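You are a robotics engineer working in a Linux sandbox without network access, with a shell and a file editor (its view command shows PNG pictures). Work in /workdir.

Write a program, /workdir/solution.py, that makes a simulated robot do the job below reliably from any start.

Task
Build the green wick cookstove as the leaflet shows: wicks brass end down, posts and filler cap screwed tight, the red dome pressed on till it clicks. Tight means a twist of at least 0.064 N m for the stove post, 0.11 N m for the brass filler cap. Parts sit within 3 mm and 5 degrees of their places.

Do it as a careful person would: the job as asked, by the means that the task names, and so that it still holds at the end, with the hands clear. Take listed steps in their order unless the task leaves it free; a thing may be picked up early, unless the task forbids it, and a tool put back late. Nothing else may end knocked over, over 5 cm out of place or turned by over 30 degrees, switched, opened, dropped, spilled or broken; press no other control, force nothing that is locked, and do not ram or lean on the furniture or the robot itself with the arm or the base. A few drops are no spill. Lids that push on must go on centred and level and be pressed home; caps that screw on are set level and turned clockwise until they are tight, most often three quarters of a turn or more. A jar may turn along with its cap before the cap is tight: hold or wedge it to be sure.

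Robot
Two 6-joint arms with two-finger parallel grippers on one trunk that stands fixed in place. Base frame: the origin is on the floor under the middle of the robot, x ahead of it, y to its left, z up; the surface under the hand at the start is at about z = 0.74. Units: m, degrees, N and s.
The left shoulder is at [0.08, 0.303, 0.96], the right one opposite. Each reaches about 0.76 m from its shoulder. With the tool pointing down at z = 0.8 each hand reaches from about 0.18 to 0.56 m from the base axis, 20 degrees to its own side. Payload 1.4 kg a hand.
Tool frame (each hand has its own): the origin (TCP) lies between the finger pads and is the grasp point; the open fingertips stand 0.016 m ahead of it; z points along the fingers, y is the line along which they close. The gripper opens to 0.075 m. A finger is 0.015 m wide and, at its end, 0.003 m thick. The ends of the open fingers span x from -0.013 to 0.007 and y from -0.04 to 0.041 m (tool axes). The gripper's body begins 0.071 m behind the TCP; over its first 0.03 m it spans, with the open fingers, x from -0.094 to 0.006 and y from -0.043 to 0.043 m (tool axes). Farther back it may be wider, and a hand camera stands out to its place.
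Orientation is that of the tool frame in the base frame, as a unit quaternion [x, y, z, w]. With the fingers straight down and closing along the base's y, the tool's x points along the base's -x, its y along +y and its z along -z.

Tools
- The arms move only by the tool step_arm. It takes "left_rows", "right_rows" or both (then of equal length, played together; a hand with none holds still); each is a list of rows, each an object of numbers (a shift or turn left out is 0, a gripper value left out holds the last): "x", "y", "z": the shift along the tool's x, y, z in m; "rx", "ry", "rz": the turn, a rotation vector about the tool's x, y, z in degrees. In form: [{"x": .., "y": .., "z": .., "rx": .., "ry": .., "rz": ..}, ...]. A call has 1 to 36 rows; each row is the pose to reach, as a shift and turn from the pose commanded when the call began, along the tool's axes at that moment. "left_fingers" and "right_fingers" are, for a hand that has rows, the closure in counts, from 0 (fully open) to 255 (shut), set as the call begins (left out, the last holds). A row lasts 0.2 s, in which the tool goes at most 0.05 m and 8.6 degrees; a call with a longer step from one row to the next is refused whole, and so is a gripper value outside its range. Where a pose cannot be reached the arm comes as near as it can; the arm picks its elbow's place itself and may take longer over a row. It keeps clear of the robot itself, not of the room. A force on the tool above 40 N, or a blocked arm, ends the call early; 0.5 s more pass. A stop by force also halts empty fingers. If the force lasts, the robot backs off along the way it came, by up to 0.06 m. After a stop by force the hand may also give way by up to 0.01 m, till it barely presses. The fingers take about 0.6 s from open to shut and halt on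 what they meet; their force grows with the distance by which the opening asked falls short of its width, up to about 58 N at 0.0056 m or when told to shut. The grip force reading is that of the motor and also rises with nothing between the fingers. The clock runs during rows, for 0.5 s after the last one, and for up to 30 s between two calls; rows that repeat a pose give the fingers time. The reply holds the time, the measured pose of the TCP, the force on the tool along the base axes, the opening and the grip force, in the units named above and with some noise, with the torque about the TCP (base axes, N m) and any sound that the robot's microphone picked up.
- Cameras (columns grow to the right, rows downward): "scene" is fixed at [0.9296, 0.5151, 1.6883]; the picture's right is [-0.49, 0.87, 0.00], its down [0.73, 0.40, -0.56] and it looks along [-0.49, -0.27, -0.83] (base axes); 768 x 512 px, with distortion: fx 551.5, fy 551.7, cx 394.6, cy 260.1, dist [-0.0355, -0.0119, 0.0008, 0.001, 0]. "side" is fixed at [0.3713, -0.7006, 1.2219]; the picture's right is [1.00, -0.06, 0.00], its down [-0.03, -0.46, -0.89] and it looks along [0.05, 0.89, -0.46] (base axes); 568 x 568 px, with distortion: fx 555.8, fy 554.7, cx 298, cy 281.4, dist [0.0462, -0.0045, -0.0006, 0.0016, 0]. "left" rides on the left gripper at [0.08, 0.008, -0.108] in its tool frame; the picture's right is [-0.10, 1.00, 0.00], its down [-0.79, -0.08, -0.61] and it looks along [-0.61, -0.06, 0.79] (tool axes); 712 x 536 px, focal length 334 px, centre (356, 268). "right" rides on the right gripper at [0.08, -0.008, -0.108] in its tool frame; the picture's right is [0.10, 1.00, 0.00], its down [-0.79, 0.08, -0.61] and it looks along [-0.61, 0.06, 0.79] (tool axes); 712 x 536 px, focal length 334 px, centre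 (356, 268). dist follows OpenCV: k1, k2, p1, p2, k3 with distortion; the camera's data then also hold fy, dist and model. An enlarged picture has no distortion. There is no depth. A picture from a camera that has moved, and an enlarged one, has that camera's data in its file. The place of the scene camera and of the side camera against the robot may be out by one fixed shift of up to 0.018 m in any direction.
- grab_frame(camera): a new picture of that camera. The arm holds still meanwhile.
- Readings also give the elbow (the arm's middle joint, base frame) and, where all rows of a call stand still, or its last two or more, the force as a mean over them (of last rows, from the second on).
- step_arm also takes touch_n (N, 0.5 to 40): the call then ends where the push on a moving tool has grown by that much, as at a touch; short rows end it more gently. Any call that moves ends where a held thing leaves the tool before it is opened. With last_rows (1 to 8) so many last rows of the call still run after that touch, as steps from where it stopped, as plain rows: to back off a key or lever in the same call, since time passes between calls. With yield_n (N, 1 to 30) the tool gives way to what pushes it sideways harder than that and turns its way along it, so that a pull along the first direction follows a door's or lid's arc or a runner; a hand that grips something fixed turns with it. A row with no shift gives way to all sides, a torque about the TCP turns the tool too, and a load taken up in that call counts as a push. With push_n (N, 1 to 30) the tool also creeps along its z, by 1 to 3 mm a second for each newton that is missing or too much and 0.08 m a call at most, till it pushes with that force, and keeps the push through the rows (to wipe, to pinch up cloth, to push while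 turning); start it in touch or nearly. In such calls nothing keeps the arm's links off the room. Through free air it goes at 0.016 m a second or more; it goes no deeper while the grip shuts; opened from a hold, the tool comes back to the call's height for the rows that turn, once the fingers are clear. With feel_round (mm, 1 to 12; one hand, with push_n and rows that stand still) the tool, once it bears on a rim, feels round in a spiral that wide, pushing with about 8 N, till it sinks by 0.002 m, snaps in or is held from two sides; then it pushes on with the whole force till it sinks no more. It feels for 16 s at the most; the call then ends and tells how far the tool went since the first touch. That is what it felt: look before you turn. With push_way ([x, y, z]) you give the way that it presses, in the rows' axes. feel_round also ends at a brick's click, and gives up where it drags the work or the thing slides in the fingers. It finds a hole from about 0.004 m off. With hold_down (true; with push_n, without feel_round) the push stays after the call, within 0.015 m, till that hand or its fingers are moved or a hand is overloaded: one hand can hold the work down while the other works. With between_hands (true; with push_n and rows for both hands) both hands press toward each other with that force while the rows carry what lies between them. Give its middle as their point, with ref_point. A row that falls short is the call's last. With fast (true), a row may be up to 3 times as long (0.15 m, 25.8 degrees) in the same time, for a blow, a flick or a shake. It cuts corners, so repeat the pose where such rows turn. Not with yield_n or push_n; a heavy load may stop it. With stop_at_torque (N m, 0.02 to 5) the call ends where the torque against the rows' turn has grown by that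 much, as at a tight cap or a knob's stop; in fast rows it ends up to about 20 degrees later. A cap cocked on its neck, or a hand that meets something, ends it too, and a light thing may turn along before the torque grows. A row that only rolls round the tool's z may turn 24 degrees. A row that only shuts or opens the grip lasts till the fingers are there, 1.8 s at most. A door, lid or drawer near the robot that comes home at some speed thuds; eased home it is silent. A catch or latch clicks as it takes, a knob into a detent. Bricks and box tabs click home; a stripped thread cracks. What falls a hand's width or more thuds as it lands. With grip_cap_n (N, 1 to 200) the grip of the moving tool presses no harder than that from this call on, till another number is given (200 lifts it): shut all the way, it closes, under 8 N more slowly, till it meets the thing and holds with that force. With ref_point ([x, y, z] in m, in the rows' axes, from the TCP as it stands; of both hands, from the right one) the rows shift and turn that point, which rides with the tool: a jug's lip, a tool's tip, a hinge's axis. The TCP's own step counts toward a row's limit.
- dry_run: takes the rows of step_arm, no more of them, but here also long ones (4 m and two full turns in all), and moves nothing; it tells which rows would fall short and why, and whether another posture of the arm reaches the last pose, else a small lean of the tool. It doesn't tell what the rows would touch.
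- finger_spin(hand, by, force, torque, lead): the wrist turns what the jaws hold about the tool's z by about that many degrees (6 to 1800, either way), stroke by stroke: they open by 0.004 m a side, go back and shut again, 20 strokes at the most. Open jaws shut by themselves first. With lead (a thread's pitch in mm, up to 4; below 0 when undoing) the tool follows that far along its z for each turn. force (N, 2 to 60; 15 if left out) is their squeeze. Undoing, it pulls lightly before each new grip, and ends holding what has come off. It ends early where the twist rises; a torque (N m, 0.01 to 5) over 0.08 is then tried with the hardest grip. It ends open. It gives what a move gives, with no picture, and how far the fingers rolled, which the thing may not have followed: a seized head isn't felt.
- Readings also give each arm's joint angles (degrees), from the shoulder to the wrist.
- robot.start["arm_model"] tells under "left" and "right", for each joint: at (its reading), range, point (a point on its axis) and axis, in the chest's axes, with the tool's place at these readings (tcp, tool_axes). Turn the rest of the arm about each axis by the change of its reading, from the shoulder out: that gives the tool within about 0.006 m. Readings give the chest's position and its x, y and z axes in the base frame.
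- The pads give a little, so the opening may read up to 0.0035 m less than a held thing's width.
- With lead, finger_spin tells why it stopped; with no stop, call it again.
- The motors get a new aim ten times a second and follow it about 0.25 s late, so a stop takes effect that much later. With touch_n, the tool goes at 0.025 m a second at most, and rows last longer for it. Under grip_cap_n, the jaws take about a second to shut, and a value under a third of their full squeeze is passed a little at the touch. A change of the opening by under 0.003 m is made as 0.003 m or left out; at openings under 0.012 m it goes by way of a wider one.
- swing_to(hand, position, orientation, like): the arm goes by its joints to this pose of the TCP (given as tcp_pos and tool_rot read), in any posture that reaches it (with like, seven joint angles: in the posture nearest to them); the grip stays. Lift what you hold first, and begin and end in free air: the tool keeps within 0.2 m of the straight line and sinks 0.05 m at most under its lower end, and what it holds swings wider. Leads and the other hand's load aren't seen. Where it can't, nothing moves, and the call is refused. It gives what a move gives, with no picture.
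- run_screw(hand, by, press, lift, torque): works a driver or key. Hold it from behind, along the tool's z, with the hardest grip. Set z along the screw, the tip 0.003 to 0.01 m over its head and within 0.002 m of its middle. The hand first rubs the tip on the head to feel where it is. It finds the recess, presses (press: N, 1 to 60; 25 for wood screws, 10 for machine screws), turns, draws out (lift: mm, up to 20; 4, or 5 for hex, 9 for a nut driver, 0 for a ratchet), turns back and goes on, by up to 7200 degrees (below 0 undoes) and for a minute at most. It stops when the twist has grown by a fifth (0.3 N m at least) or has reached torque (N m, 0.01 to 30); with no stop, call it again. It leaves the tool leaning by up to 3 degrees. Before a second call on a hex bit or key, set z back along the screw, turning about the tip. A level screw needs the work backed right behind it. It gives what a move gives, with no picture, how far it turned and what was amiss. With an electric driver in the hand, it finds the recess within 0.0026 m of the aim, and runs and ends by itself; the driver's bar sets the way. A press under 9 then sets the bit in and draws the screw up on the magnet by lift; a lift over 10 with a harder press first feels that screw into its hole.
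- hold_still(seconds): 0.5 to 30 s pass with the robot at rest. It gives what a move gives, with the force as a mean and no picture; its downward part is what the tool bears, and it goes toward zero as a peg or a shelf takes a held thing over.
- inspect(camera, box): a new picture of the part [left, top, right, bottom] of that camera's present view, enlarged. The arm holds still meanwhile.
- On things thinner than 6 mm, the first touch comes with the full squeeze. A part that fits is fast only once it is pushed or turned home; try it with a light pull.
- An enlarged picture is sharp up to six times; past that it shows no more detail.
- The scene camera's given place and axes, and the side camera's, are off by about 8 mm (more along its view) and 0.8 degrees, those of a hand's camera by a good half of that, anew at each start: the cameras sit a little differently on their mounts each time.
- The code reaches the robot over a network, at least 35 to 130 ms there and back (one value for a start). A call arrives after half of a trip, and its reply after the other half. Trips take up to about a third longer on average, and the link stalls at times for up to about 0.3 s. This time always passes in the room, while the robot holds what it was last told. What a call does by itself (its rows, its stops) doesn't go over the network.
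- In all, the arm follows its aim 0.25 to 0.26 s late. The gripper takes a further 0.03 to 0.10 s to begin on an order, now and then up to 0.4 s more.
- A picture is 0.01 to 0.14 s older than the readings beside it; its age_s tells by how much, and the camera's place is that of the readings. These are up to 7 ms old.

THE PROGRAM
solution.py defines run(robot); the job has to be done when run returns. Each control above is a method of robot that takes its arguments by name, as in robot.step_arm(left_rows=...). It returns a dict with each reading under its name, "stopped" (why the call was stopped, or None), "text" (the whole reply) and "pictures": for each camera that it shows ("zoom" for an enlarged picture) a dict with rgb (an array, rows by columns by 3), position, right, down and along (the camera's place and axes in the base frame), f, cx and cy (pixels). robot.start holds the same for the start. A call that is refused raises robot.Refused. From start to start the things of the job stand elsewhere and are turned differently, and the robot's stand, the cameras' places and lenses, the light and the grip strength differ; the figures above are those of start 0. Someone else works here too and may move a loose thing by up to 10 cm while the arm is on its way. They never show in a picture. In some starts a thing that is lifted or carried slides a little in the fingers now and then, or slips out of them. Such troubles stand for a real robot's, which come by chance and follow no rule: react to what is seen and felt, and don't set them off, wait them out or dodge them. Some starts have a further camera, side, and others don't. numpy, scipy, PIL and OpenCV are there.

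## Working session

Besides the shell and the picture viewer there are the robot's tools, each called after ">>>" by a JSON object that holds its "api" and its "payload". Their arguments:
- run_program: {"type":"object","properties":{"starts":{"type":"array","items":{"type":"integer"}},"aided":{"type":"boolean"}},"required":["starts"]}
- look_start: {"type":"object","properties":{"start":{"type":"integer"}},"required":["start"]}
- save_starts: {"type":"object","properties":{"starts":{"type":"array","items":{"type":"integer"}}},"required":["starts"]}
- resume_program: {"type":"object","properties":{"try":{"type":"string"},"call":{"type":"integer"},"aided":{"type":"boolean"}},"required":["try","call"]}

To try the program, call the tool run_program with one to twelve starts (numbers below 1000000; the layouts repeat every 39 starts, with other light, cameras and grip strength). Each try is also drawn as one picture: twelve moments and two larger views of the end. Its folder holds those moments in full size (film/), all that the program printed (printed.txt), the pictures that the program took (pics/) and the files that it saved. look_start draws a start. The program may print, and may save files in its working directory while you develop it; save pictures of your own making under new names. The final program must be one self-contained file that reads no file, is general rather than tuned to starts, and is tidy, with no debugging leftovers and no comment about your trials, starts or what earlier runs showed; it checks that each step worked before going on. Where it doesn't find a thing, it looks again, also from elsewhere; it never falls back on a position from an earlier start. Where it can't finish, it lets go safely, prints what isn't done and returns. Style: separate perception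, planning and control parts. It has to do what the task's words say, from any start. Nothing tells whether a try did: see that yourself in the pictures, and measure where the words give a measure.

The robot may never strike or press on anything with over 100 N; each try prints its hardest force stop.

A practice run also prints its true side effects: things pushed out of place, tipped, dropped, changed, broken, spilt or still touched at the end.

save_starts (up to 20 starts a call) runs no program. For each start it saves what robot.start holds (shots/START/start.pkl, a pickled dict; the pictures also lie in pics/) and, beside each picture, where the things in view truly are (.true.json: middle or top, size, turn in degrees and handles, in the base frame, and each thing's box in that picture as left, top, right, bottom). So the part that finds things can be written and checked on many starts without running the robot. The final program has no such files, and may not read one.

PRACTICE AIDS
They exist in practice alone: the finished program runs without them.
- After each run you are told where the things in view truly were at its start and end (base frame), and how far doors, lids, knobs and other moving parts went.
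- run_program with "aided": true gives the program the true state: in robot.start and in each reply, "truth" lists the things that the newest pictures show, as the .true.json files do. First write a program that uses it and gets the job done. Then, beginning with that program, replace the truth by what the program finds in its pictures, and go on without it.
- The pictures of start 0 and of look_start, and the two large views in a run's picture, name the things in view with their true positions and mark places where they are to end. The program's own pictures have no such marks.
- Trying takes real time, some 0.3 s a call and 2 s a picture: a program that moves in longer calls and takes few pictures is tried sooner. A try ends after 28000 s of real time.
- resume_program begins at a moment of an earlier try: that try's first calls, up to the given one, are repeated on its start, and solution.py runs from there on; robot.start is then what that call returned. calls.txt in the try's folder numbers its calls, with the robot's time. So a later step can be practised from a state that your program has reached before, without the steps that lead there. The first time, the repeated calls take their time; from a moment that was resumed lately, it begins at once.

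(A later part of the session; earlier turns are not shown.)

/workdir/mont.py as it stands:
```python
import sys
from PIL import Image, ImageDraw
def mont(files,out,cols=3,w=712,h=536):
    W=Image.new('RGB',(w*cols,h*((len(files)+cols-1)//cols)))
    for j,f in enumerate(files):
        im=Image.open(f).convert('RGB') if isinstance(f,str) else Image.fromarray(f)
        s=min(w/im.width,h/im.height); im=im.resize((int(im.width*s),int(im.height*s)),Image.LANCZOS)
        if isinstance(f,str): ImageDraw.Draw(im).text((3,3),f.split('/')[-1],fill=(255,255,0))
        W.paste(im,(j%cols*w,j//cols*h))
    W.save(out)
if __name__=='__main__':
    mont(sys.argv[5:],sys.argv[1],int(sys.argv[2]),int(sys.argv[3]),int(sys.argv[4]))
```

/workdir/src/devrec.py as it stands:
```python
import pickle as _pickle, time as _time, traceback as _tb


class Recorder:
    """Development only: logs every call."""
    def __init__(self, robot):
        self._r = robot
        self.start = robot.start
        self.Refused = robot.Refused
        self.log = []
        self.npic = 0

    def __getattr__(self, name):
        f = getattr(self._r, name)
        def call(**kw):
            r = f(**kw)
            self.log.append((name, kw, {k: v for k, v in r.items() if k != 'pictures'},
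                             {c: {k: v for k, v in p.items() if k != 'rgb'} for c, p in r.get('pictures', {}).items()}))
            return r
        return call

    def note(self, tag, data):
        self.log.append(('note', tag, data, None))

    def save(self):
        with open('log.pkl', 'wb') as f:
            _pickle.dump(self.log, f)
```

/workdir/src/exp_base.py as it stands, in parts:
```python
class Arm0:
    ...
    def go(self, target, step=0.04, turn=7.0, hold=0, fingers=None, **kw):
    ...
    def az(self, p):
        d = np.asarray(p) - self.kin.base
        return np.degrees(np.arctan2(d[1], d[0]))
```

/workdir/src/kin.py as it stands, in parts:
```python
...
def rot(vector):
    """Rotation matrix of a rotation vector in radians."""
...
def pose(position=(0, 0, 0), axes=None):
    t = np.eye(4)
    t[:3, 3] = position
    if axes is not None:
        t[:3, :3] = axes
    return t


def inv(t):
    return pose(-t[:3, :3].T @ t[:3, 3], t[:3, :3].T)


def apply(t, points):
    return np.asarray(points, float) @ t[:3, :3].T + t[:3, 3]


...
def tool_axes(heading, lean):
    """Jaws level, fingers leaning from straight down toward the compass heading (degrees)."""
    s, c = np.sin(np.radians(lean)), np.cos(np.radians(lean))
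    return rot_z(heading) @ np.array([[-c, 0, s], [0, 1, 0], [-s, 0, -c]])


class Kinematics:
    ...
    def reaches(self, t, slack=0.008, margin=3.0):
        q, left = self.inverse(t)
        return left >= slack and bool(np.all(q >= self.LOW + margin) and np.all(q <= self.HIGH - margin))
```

View /workdir/v/a.png

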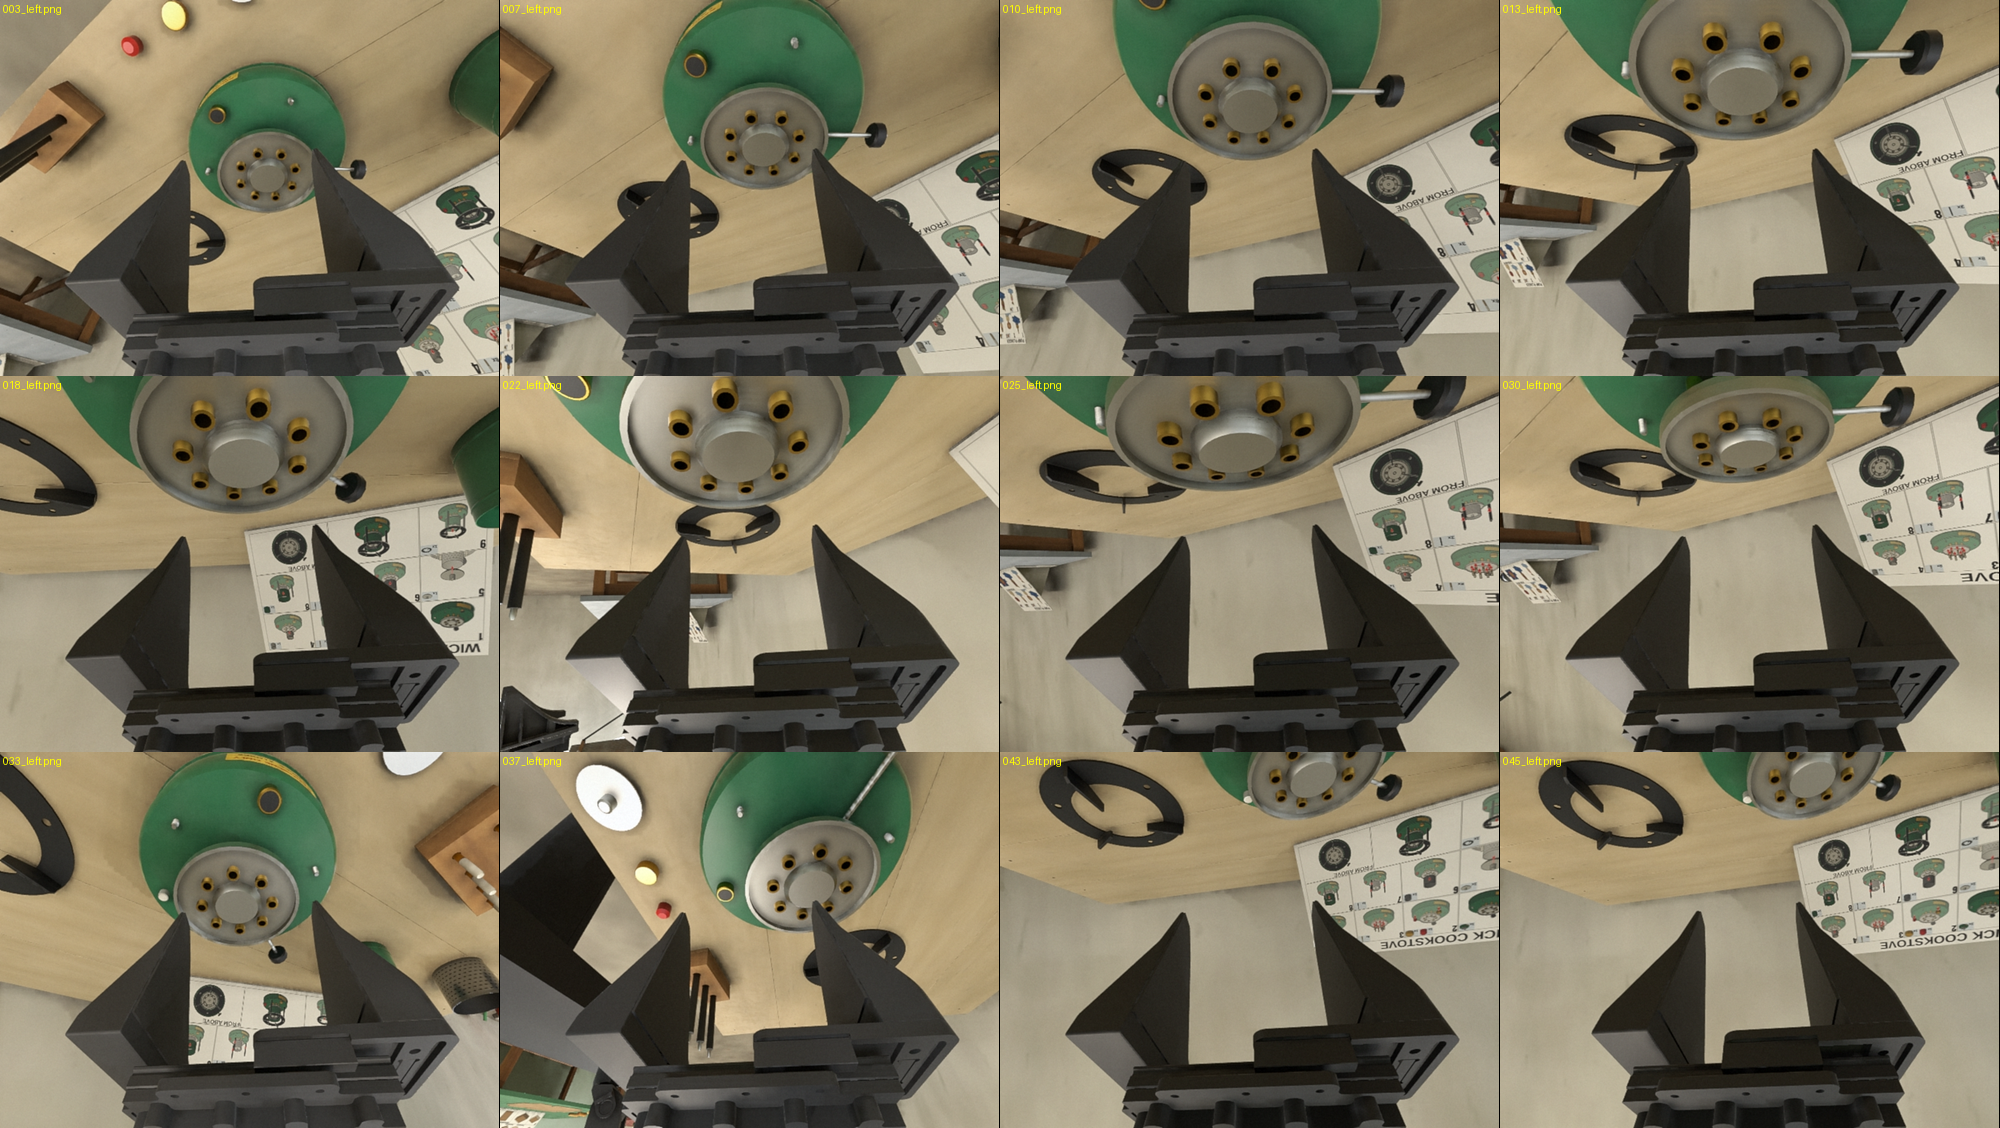

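```bash
cd /workdir; P=runs/004_start0/pics; python3 mont.py v/a.png 3 640 568 $P/027_side.png $P/040_zoom.png $P/056_zoom.png $P/028_scene.png $P/052_left.png $P/055_left.png; cat $P/040_zoom.json $P/011_zoom.json
```

```text
{"position": [0.3713, -0.7006, 1.2219], "right": [0.9983, -0.058, 0.0], "down": [-0.0265, -0.4563, -0.8894], "along": [0.0516, 0.888, -0.457], "f": 1172.3, "cx": 353.2, "cy": 548.1, "age_s": 0.022}{"position": [0.3888, 0.1724, 0.9959], "right": [0.4679, 0.8833, 0.0301], "down": [0.4668, -0.2759, 0.8402], "along": [0.7504, -0.3792, -0.5414], "f": 990.5, "cx": 356.0, "cy": 321.4, "age_s": 0.044}
```

View /workdir/v/a.png

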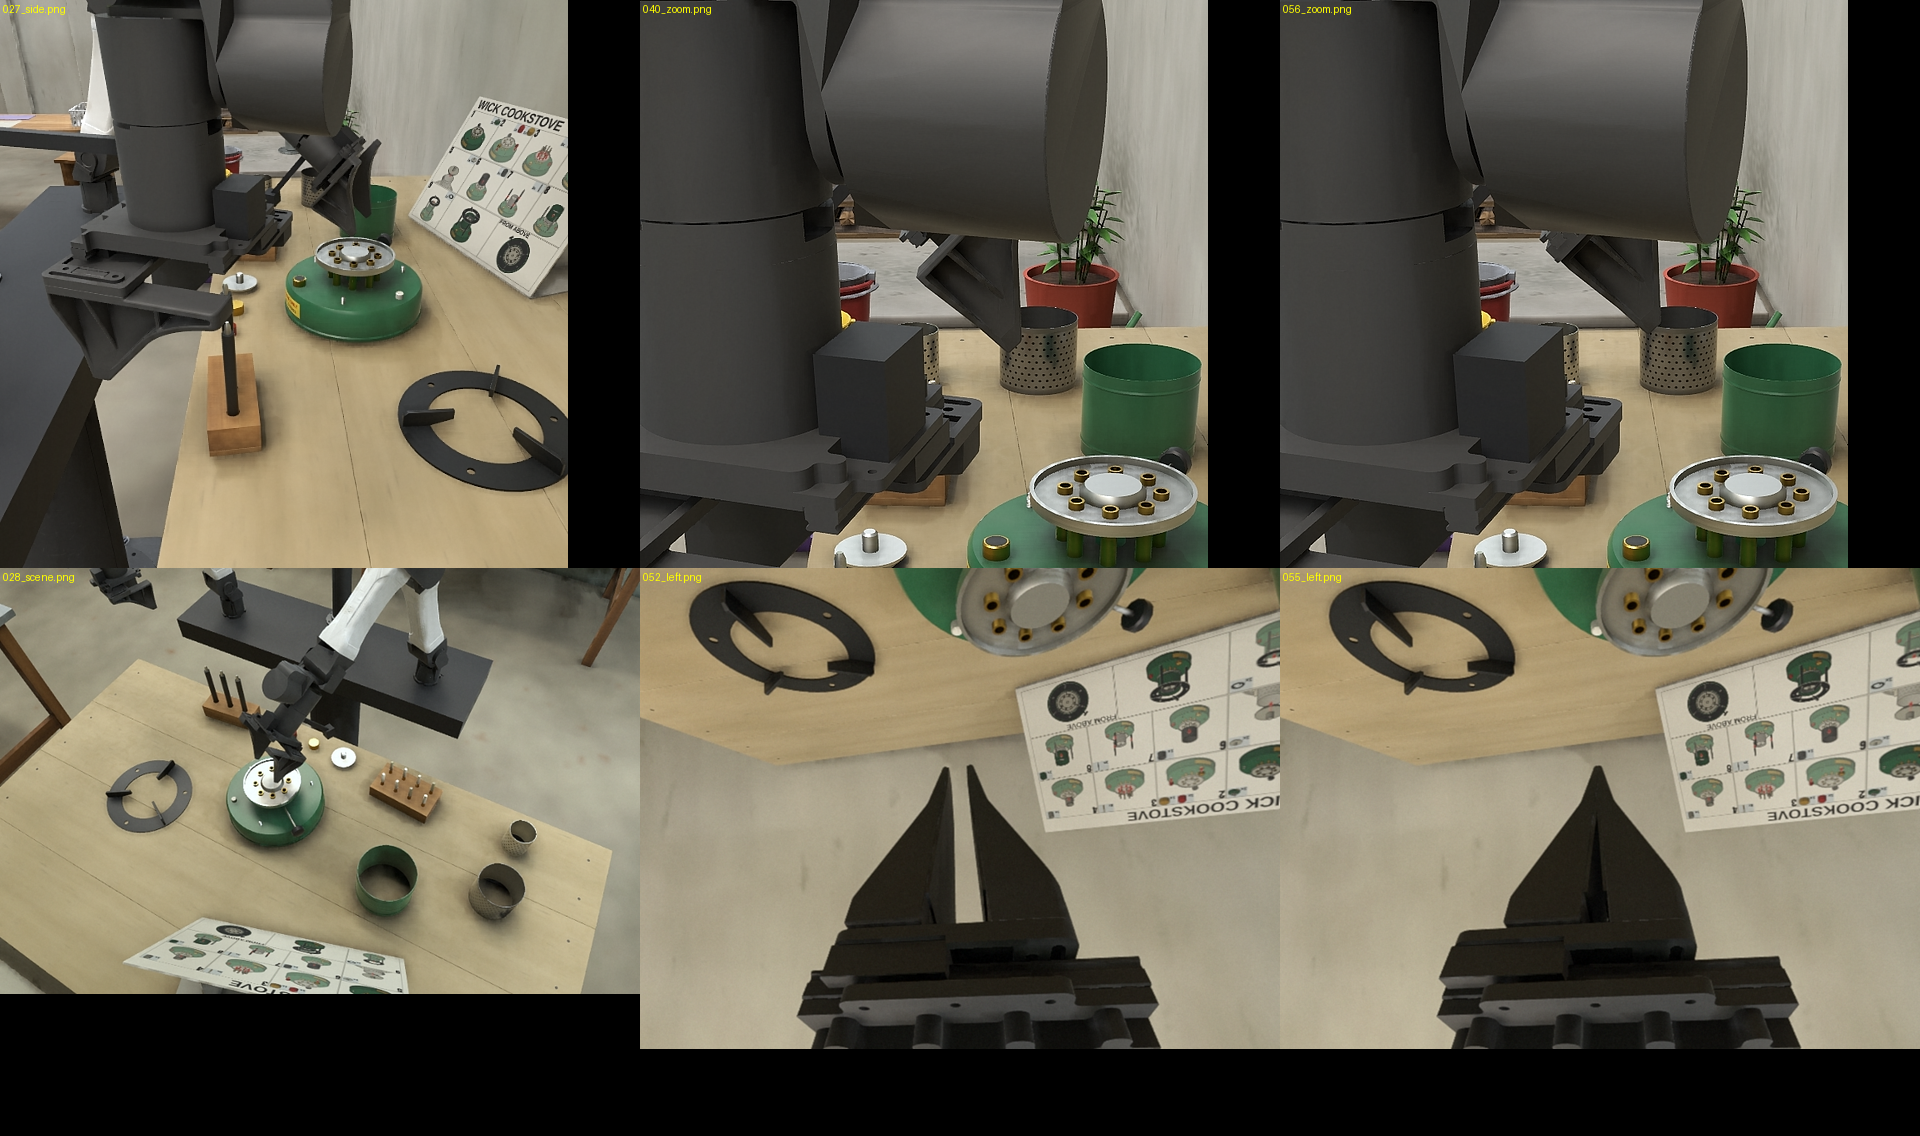

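```bash
cd /workdir; P=runs/004_start0/pics; python3 mont.py v/a.png 2 712 536 $P/004_zoom.png $P/008_zoom.png $P/034_zoom.png $P/031_left.png 2>/dev/null || python3 mont.py v/a.png 2 712 536 $P/004_zoom.png $P/008_zoom.png $P/034_zoom.png $P/030_left.png
```

```text
(no output)
```

View /workdir/v/a.png

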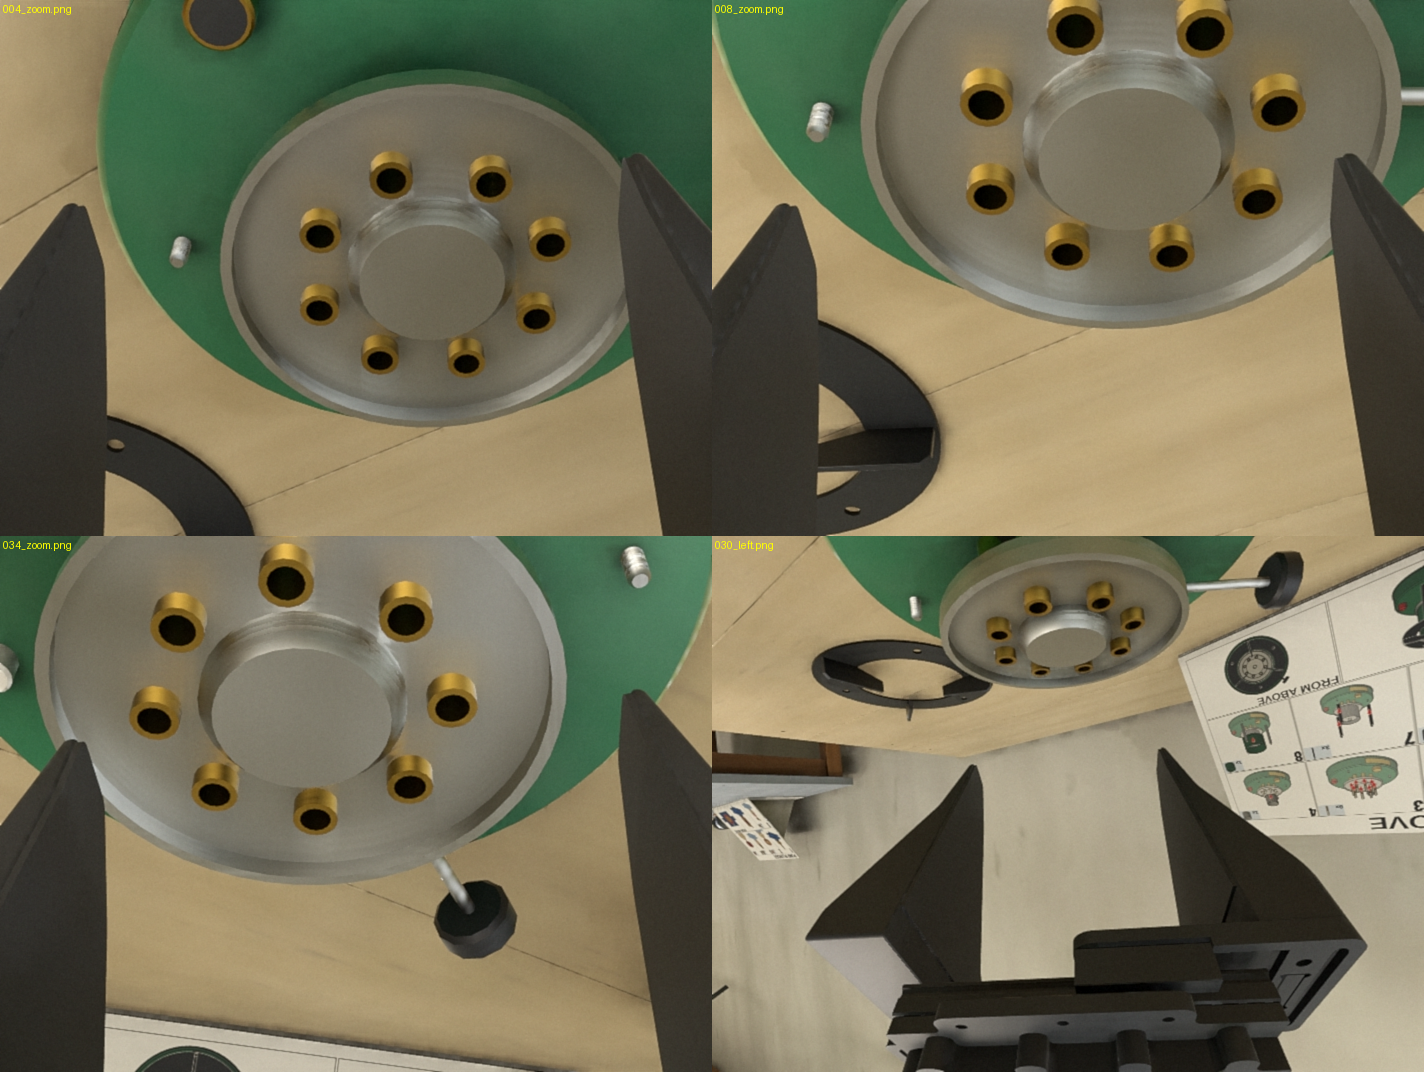

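```bash
cd /workdir; cat > dv.py <<'E'
import sys; sys.path.insert(0,'/workdir/src')
import json,glob,pickle,cv2,numpy as np
from PIL import Image
from kin import *
np.set_printoptions(precision=4,suppress=True,linewidth=200)
def loadpic(f):
    d=json.load(open(f.replace('.png','.json'))); d['rgb']=np.array(Image.open(f).convert('RGB')); return d
def campose(d):
    A=np.array([d['right'],d['down'],d['along']]).T; u,_,v=np.linalg.svd(A); return pose(d['position'],u@v)
def proj(d,T,P):
    c=apply(inv(T),P); return c[...,:2]/c[...,2:]*d['f']+[d['cx'],d['cy']]
def holes(rgb):
    g=rgb.astype(np.float32); v=g.max(2)
    brass=((g[...,0]-g[...,2])>0.5*g[...,0])&(g[...,0]>70)
    n,lab,st,ce=cv2.connectedComponentsWithStats((v<50).astype(np.uint8))
    out=[]
    for i in range(1,n):
        if 15<st[i,4]<3000:
            m=(lab==i).astype(np.uint8); ring=cv2.dilate(m,np.ones((5,5)))>cv2.dilate(m,np.ones((3,3)))
            if brass[ring].mean()>0.4: out.append((*ce[i],st[i,4]))
    return np.array(out)
E
python3 - <<'E'
from dv import *
from scipy.optimize import least_squares
log=pickle.load(open('runs/004_start0/log.pkl','rb'))
for f in sorted(glob.glob('runs/004_start0/pics/*_left.png'))[1:11]:
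    d=loadpic(f);h=holes(d['rgb']); T=campose(d)
    if len(h)<8: print(f,len(h)); continue
    h=h[np.argsort(-h[:,2])][:9]
    c=np.median(h[:,:2],0); h=h[np.argsort(np.linalg.norm(h[:,:2]-c,axis=1))][:8]
    best=None
    a=np.radians(np.arange(8)*45-79)
    for ph in (0,22.5):
      P=np.c_[.509+.036*np.cos(a+np.radians(ph)),.112+.036*np.sin(a+np.radians(ph)),np.full(8,.843)]
      u=proj(d,T,P); u=u-u.mean(0)+h[:,:2].mean(0); idx=np.argmin(np.linalg.norm(u[:,None]-h[None,:,:2],axis=2),1)
      if len(set(idx))<8: continue
      def res(x): return (proj(d,pose(T[:3,3]+x[:3],rot(x[3:])@T[:3,:3]),P)-h[idx,:2]-.5).ravel()
      s=least_squares(res,np.zeros(6))
      print(f[-12:],ph,s.x[:3]*1000,np.degrees(s.x[3:]),np.sqrt(2*s.cost/10))
E
```

```text
003_left.png 0 [ -5.9751 -65.2012  -8.3386] [-1.564  -0.7685 18.6495] 0.08944032553170114
003_left.png 22.5 [12.4172  1.4658 -8.3386] [-1.6767 -0.4467 -3.8488] 0.08944032553169327
007_left.png 0 [ -3.8598 -54.4231  -5.8526] [-0.8515 -0.8644 18.7255] 0.08417949955299447
007_left.png 22.5 [11.5796  2.442  -5.8526] [-0.9995 -0.6788 -3.7736] 0.08417949955298126
010_left.png 0 [ -4.5477 -44.1958  -2.8826] [-0.3829 -0.8601 18.2839] 0.05296433527635192
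010_left.png 22.5 [11.1493  2.3096 -2.8826] [-0.5412 -0.7657 -4.2156] 0.052964335276349826
013_left.png 0 [ -4.2312 -40.8329   0.3778] [ 0.7718 -0.9982 18.447 ] 0.06853215975153215
013_left.png 22.5 [11.0086  3.6484  0.3778] [ 0.5599 -1.125  -4.0521] 0.06853215975149837
018_left.png 0 [ 18.0609 -35.7294   1.2388] [ 0.5308  0.1356 18.5227] 0.08279827825732268
018_left.png 22.5 [7.0857 9.5536 1.2388] [ 0.5448  0.0293 -3.9771] 0.08279827825730622
022_left.png 0 [-24.7952 -34.1527   0.7821] [ 0.4151 -2.2335 18.5784] 0.06819470207963778
022_left.png 22.5 [10.7588 -4.9054  0.7821] [-0.0285 -2.262  -3.9187] 0.06819470207957717
025_left.png 0 [ -5.2544 -42.9927   4.2023] [ 1.7842 -1.214  18.829 ] 0.08218520740924945
025_left.png 22.5 [10.8031  4.3189  4.2023] [ 1.5065 -1.5321 -3.6684] 0.08218520740921477
030_left.png 0 [ -7.2059 -62.3859   3.9807] [ 1.8229 -1.3464 18.7053] 0.07959776348976294
030_left.png 22.5 [12.2511  3.8031  3.9807] [ 1.5187 -1.669  -3.7918] 0.07959776348976996
033_left.png 0 [ 38.0124 -37.4554  -2.4072] [-0.9884 -0.0973 18.4962] 0.06678563876175882
033_left.png 22.5 [ 2.2739 10.3858 -2.4072] [-0.9843  0.097  -4.0032] 0.06678563876175268
037_left.png 0 [-44.559  -39.7131  -5.9876] [-1.2447 -1.2409 18.5608] 0.05057672664492073
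037_left.png 22.5 [  7.6292 -11.9191  -5.9876] [-1.4568 -0.9701 -3.9375] 0.05057672664488764
```

```bash
cd /workdir; cat > src/exp2.py <<'E'
CAM = np.array([0.08, 0.0, -0.108])
def look_pose(target, heading, lean, dist, up=18):
    ax = tool_axes(heading, lean)
    a = np.radians(37.6 - up)
    ray = ax @ [-np.sin(a), 0, np.cos(a)]
    return pose(np.asarray(target) - dist * ray - ax @ CAM, ax)

def zoom_at(robot, arm, p, size):
    r = robot.grab_frame(camera=arm.side); d = r['pictures'][arm.side]
    v = np.asarray(p) - d['position']; z = v @ d['along']
    u = np.array([v @ d['right'], v @ d['down']]) / z * d['f'] + [d['cx'], d['cy']]
    h = max(45, size * d['f'] / z); w = h * 1.328
    u = np.clip(u, [w, h], [712 - w, 536 - h])
    if h < 250: robot.inspect(camera=arm.side, box=[int(u[0] - w), int(u[1] - h), int(u[0] + w), int(u[1] + h)])

def run(robot):
    robot = Recorder(robot)
    try:
        L, R = Arm0(robot, 'left'), Arm0(robot, 'right')
        th = {}
        for t in robot.start['truth']: th.setdefault(t['name'], []).append(np.array(t['centre']))
        tank = th['green stove tank'][0] + [0, 0, .05]
        rng = np.random.default_rng(1)
        parkR = pose([0.12, -0.62, 1.1], tool_axes(-80, 10)); parkL = pose([0.2, 0.6, 1.1], tool_axes(65, 10))
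        for A, B, park, n in ((L, R, parkR, 22), (R, L, parkL, 12)):
            t = B.cmd.copy(); t[2, 3] = 1.06; B.go(t)
            if B is R: B.go(pose([0.33, -0.38, 1.08], tool_axes(-20, 10)))
            B.go(park)
            if A is R: A.go(pose([0.33, -0.38, 1.08], tool_axes(-20, 10)))
            k = 0
            for i in range(3000):
                t = look_pose(tank, A.az(tank) + rng.uniform(-90, 90), rng.uniform(-5, 55), rng.uniform(.17, .36), rng.uniform(14, 26))
                if not A.kin.reaches(t, 0.003) or t[2, 3] < (0.90 if A is L else .95) or apply(t, CAM)[2] < (.93 if A is L else .96): continue
                if A is L and t[1, 3] < -0.03: continue
                r = A.go(t, hold=1); robot.note('view', ('tank', A.side, t))
                robot.grab_frame(camera=A.side)
                k += 1
                if k >= n: break
            t = A.cmd.copy(); t[2, 3] = max(t[2, 3], 1.0); A.go(t)
            names = ['stove wick', 'inner burner sleeve', 'outer burner sleeve', 'green heat shield', 'flame spreader'] if A is L else ['stove post', 'black pot ring']
            if SURVEY:
              for nm in names:
                p = np.mean(th[nm], 0); size = {'stove wick': .07, 'black pot ring': .11, 'stove post': .09, 'green heat shield': .085, 'outer burner sleeve': .07}.get(nm, .05)
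                k = 0
                for i in range(3000):
                    t = look_pose(p, A.az(p) + rng.uniform(-60, 60), rng.uniform(0, 45), rng.uniform(.2, .36), rng.uniform(14, 26))
                    if not A.kin.reaches(t, 0.003) or t[2, 3] < (0.90 if A is L else .94) or apply(t, CAM)[2] < .95: continue
                    r = A.go(t, hold=1); robot.note('view', (nm, A.side, t))
                    zoom_at(robot, A, p, size)
                    k += 1
                    if k >= 3: break
              if A is L:
                for hd, f in ((0, 0), (0, 255), (-60, 0)):
                    t = pose([0.40, 0.0, 1.02], tool_axes(hd, 27 if hd == 0 else 0))
                    A.go(t, hold=3, fingers=f); robot.note('view', ('gripper', A.side, t))
                    robot.inspect(camera='side', box=[130, 0, 430, 300])
                    robot.inspect(camera='left', box=[216, 160, 496, 370])
    finally:
        robot.save()
E
(cat src/kin.py src/devrec.py src/exp_base.py src/exp2.py; echo "SURVEY=True") > solution.py
```

```text
(no output)
```

>>> {"api": "run_program", "payload": {"starts": [0], "aided": true}}

```text
start 0: the program ran to its end; ended at 148 s after 148 calls; force stops 0; side effects: none; picture: runs/005_start0/film.png
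truly, at the start (base frame, m): green stove tank middle [0.509, 0.112, 0.792], turned -79.0 degrees; stove wick middle [0.33, 0.43, 0.783], turned -95.0 degrees; stove wick middle [0.327, 0.395, 0.783], turned -95.0 degrees; stove wick middle [0.324, 0.359, 0.783], turned -95.0 degrees; stove wick middle [0.32, 0.323, 0.783], turned -95.0 degrees; stove wick middle [0.37, 0.427, 0.783], turned -95.0 degrees; stove wick middle [0.367, 0.391, 0.783], turned -95.0 degrees; stove wick middle [0.364, 0.355, 0.783], turned -95.0 degrees; stove wick middle [0.36, 0.319, 0.783], turned -95.0 degrees; inner burner sleeve middle [0.35, 0.645, 0.772], turned -65.0 degrees; outer burner sleeve middle [0.496, 0.637, 0.78], turned 54.0 degrees; green heat shield middle [0.583, 0.427, 0.787], turned -147.0 degrees; flame spreader middle [0.315, 0.193, 0.754], turned -15.0 degrees; black pot ring middle [0.633, -0.182, 0.752], turned -89.0 degrees; stove post middle [0.316, -0.103, 0.826], turned -85.0 degrees; stove post middle [0.32, -0.147, 0.826], turned -85.0 degrees
truly, at the end (base frame, m): green stove tank middle [0.509, 0.112, 0.792], turned -79.0 degrees; stove wick middle [0.33, 0.43, 0.783], turned -95.0 degrees; stove wick middle [0.327, 0.395, 0.783], turned -95.0 degrees; stove wick middle [0.324, 0.359, 0.783], turned -95.0 degrees; stove wick middle [0.32, 0.323, 0.783], turned -95.0 degrees; stove wick middle [0.37, 0.427, 0.783], turned -95.0 degrees; stove wick middle [0.367, 0.391, 0.783], turned -95.0 degrees; stove wick middle [0.364, 0.355, 0.783], turned -95.0 degrees; stove wick middle [0.36, 0.319, 0.783], turned -95.0 degrees; inner burner sleeve middle [0.35, 0.645, 0.772], turned -65.0 degrees; outer burner sleeve middle [0.496, 0.637, 0.78],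 turned 54.0 degrees; green heat shield middle [0.583, 0.427, 0.787], turned -147.0 degrees; flame spreader middle [0.315, 0.193, 0.754], turned -15.0 degrees; black pot ring middle [0.633, -0.182, 0.752], turned -89.0 degrees; stove post middle [0.316, -0.103, 0.826], turned -85.0 degrees; stove post middle [0.32, -0.147, 0.826], turned -85.0 degrees
```

```bash
cd /workdir; (cat src/kin.py src/devrec.py src/exp_base.py src/exp2.py; echo "SURVEY=False") > solution.py; P=runs/005_start0/pics; ls $P/*zoom.png | xargs -n1 basename | tr '\n' ' '; python3 mont.py v/a.png 5 400 301 $(ls $P/*zoom.png | grep -v -e 0\\b | head -15) 
```

```text
061_zoom.png 064_zoom.png 068_zoom.png 071_zoom.png 075_zoom.png 078_zoom.png 081_zoom.png 085_zoom.png 088_zoom.png 091_zoom.png 094_zoom.png 098_zoom.png 101_zoom.png 104_zoom.png 108_zoom.png 110_zoom.png 111_zoom.png 113_zoom.png 114_zoom.png 117_zoom.png 118_zoom.png 153_zoom.png 156_zoom.png 160_zoom.png 163_zoom.png 166_zoom.png 169_zoom.png Traceback (most recent call last):
    fh = fp.fileno()
         ^^^^^^^^^
AttributeError: '_idat' object has no attribute 'fileno'

During handling of the above exception, another exception occurred:

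Traceback (most recent call last):
  File "/workdir/mont.py", line 12, in <module>
    mont(sys.argv[5:],sys.argv[1],int(sys.argv[2]),int(sys.argv[3]),int(sys.argv[4]))
    ~~~~^^^^^^^^^^^^^^^^^^^^^^^^^^^^^^^^^^^^^^^^^^^^^^^^^^^^^^^^^^^^^^^^^^^^^^^^^^^^^
  File "/workdir/mont.py", line 10, in mont
    W.save(out)
    ~~~~~~^^^^^
ValueError: cannot write empty image
```

View /workdir/v/a.png

```bash
cd /workdir; P=runs/005_start0/pics; python3 mont.py v/a.png 4 500 376 $(for i in 061 064 071 075 081 085 091 094 101 104 153 156 160 163 166 169; do echo $P/${i}_zoom.png; done);  python3 mont.py v/b.png 3 568 568 $P/110_zoom.png $P/113_zoom.png $P/117_zoom.png
```

```text
(no output)
```

View /workdir/v/a.png

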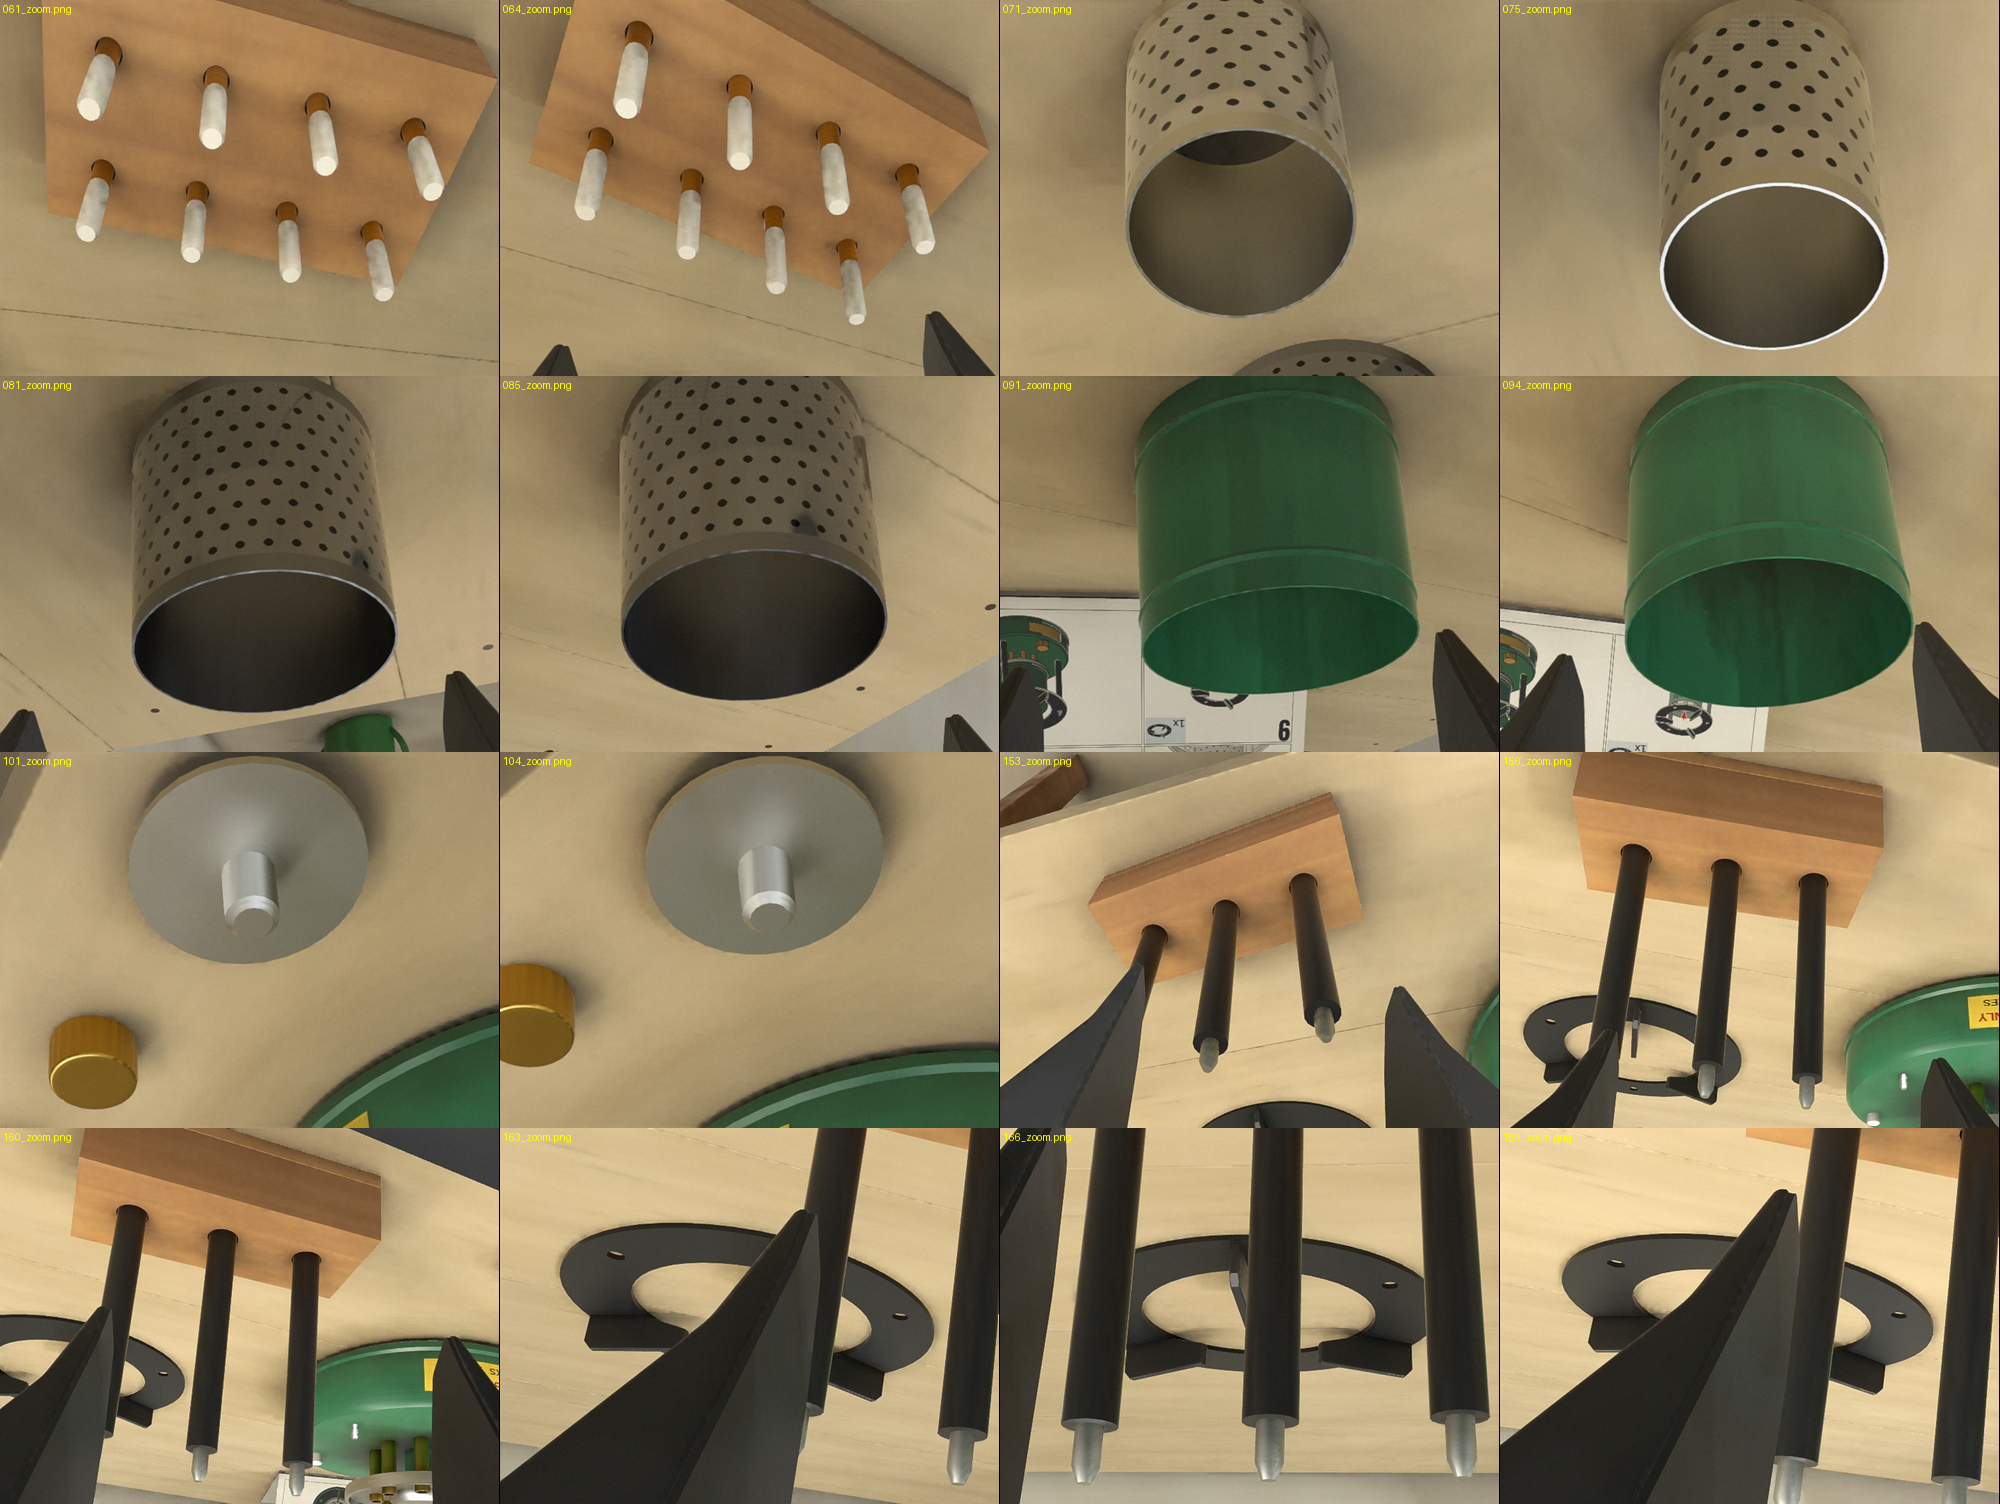

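View /workdir/v/b.png

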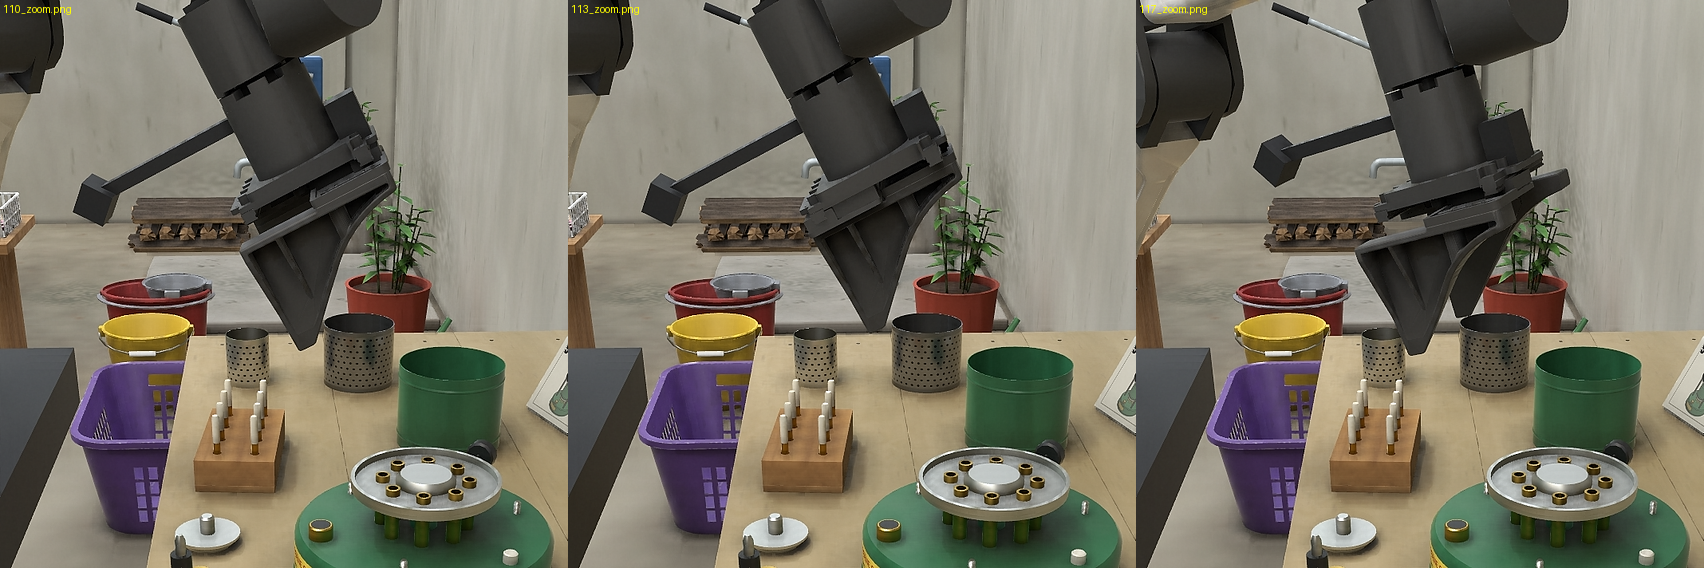

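>>> {"api": "run_program", "payload": {"starts": [14,20], "aided": true}}

```text
start 14: the program ran to its end; ended at 74 s after 76 calls; force stops 0; side effects: none; picture: runs/006_start14/film.png
truly, at the start (base frame, m): green stove tank middle [0.653, 0.199, 0.792], turned 93.0 degrees; stove wick middle [0.516, 0.482, 0.783], turned -101.0 degrees; stove wick middle [0.509, 0.447, 0.783], turned -101.0 degrees; stove wick middle [0.502, 0.412, 0.783], turned -101.0 degrees; stove wick middle [0.495, 0.376, 0.783], turned -101.0 degrees; stove wick middle [0.555, 0.475, 0.783], turned -101.0 degrees; stove wick middle [0.548, 0.44, 0.783], turned -101.0 degrees; stove wick middle [0.541, 0.404, 0.783], turned -101.0 degrees; stove wick middle [0.534, 0.369, 0.783], turned -101.0 degrees; inner burner sleeve middle [0.472, 0.587, 0.772], turned 100.0 degrees; outer burner sleeve middle [0.657, 0.635, 0.78], turned 48.0 degrees; green heat shield middle [0.701, 0.434, 0.787], turned -103.0 degrees; flame spreader middle [0.47, 0.278, 0.754], turned -102.0 degrees; black pot ring middle [0.68, -0.126, 0.752], turned -119.0 degrees; stove post middle [0.46, -0.046, 0.826], turned -92.0 degrees; stove post middle [0.458, -0.091, 0.826], turned -92.0 degrees
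truly, at the end (base frame, m): green stove tank middle [0.653, 0.199, 0.792], turned 93.0 degrees; stove wick middle [0.516, 0.482, 0.783], turned -101.0 degrees; stove wick middle [0.509, 0.447, 0.783], turned -101.0 degrees; stove wick middle [0.502, 0.412, 0.783], turned -101.0 degrees; stove wick middle [0.495, 0.376, 0.783], turned -101.0 degrees; stove wick middle [0.555, 0.475, 0.783], turned -101.0 degrees; stove wick middle [0.548, 0.44, 0.783], turned -101.0 degrees; stove wick middle [0.541, 0.404, 0.783], turned -101.0 degrees; stove wick middle [0.534, 0.369, 0.783], turned -101.0 degrees; inner burner sleeve middle [0.472, 0.587, 0.772], turned 100.0 degrees; outer burner sleeve middle [0.657, 0.635, 0.78], turned 48.0 degrees; green heat shield middle [0.701, 0.434, 0.787], turned -103.0 degrees; flame spreader middle [0.47, 0.278, 0.754], turned -102.0 degrees; black pot ring middle [0.68, -0.126, 0.752], turned -119.0 degrees; stove post middle [0.46, -0.046, 0.826], turned -92.0 degrees; stove post middle [0.458, -0.091, 0.826], turned -92.0 degrees

start 20: the program ran to its end; ended at 85 s after 76 calls; force stops 0; side effects: none; picture: runs/006_start20/film.png
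truly, at the start (base frame, m): green stove tank middle [0.547, 0.013, 0.792], turned -10.0 degrees; stove wick middle [0.39, 0.319, 0.783], turned -87.0 degrees; stove wick middle [0.392, 0.283, 0.783], turned -87.0 degrees; stove wick middle [0.393, 0.247, 0.783], turned -87.0 degrees; stove wick middle [0.395, 0.211, 0.783], turned -87.0 degrees; stove wick middle [0.43, 0.321, 0.783], turned -87.0 degrees; stove wick middle [0.432, 0.285, 0.783], turned -87.0 degrees; stove wick middle [0.433, 0.249, 0.783], turned -87.0 degrees; stove wick middle [0.435, 0.213, 0.783], turned -87.0 degrees; inner burner sleeve middle [0.336, 0.524, 0.772], turned -159.0 degrees; outer burner sleeve middle [0.474, 0.501, 0.78], turned -143.0 degrees; green heat shield middle [0.586, 0.238, 0.787], turned 17.0 degrees; flame spreader middle [0.348, 0.139, 0.754], turned -88.0 degrees; black pot ring middle [0.631, -0.3, 0.752], turned -150.0 degrees; stove post middle [0.316, -0.18, 0.826], turned -87.0 degrees; stove post middle [0.319, -0.225, 0.826], turned -87.0 degrees
truly, at the end (base frame, m): green stove tank middle [0.547, 0.013, 0.792], turned -10.0 degrees; stove wick middle [0.39, 0.319, 0.783], turned -87.0 degrees; stove wick middle [0.392, 0.283, 0.783], turned -87.0 degrees; stove wick middle [0.393, 0.247, 0.783], turned -87.0 degrees; stove wick middle [0.395, 0.211, 0.783], turned -87.0 degrees; stove wick middle [0.43, 0.321, 0.783], turned -87.0 degrees; stove wick middle [0.432, 0.285, 0.783], turned -87.0 degrees; stove wick middle [0.433, 0.249, 0.783], turned -87.0 degrees; stove wick middle [0.435, 0.213, 0.783], turned -87.0 degrees; inner burner sleeve middle [0.336, 0.524, 0.772], turned -159.0 degrees; outer burner sleeve middle [0.474, 0.501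, 0.78], turned -143.0 degrees; green heat shield middle [0.586, 0.238, 0.787], turned 17.0 degrees; flame spreader middle [0.348, 0.139, 0.754], turned -88.0 degrees; black pot ring middle [0.631, -0.3, 0.752], turned -150.0 degrees; stove post middle [0.316, -0.18, 0.826], turned -87.0 degrees; stove post middle [0.319, -0.225, 0.826], turned -87.0 degrees
```

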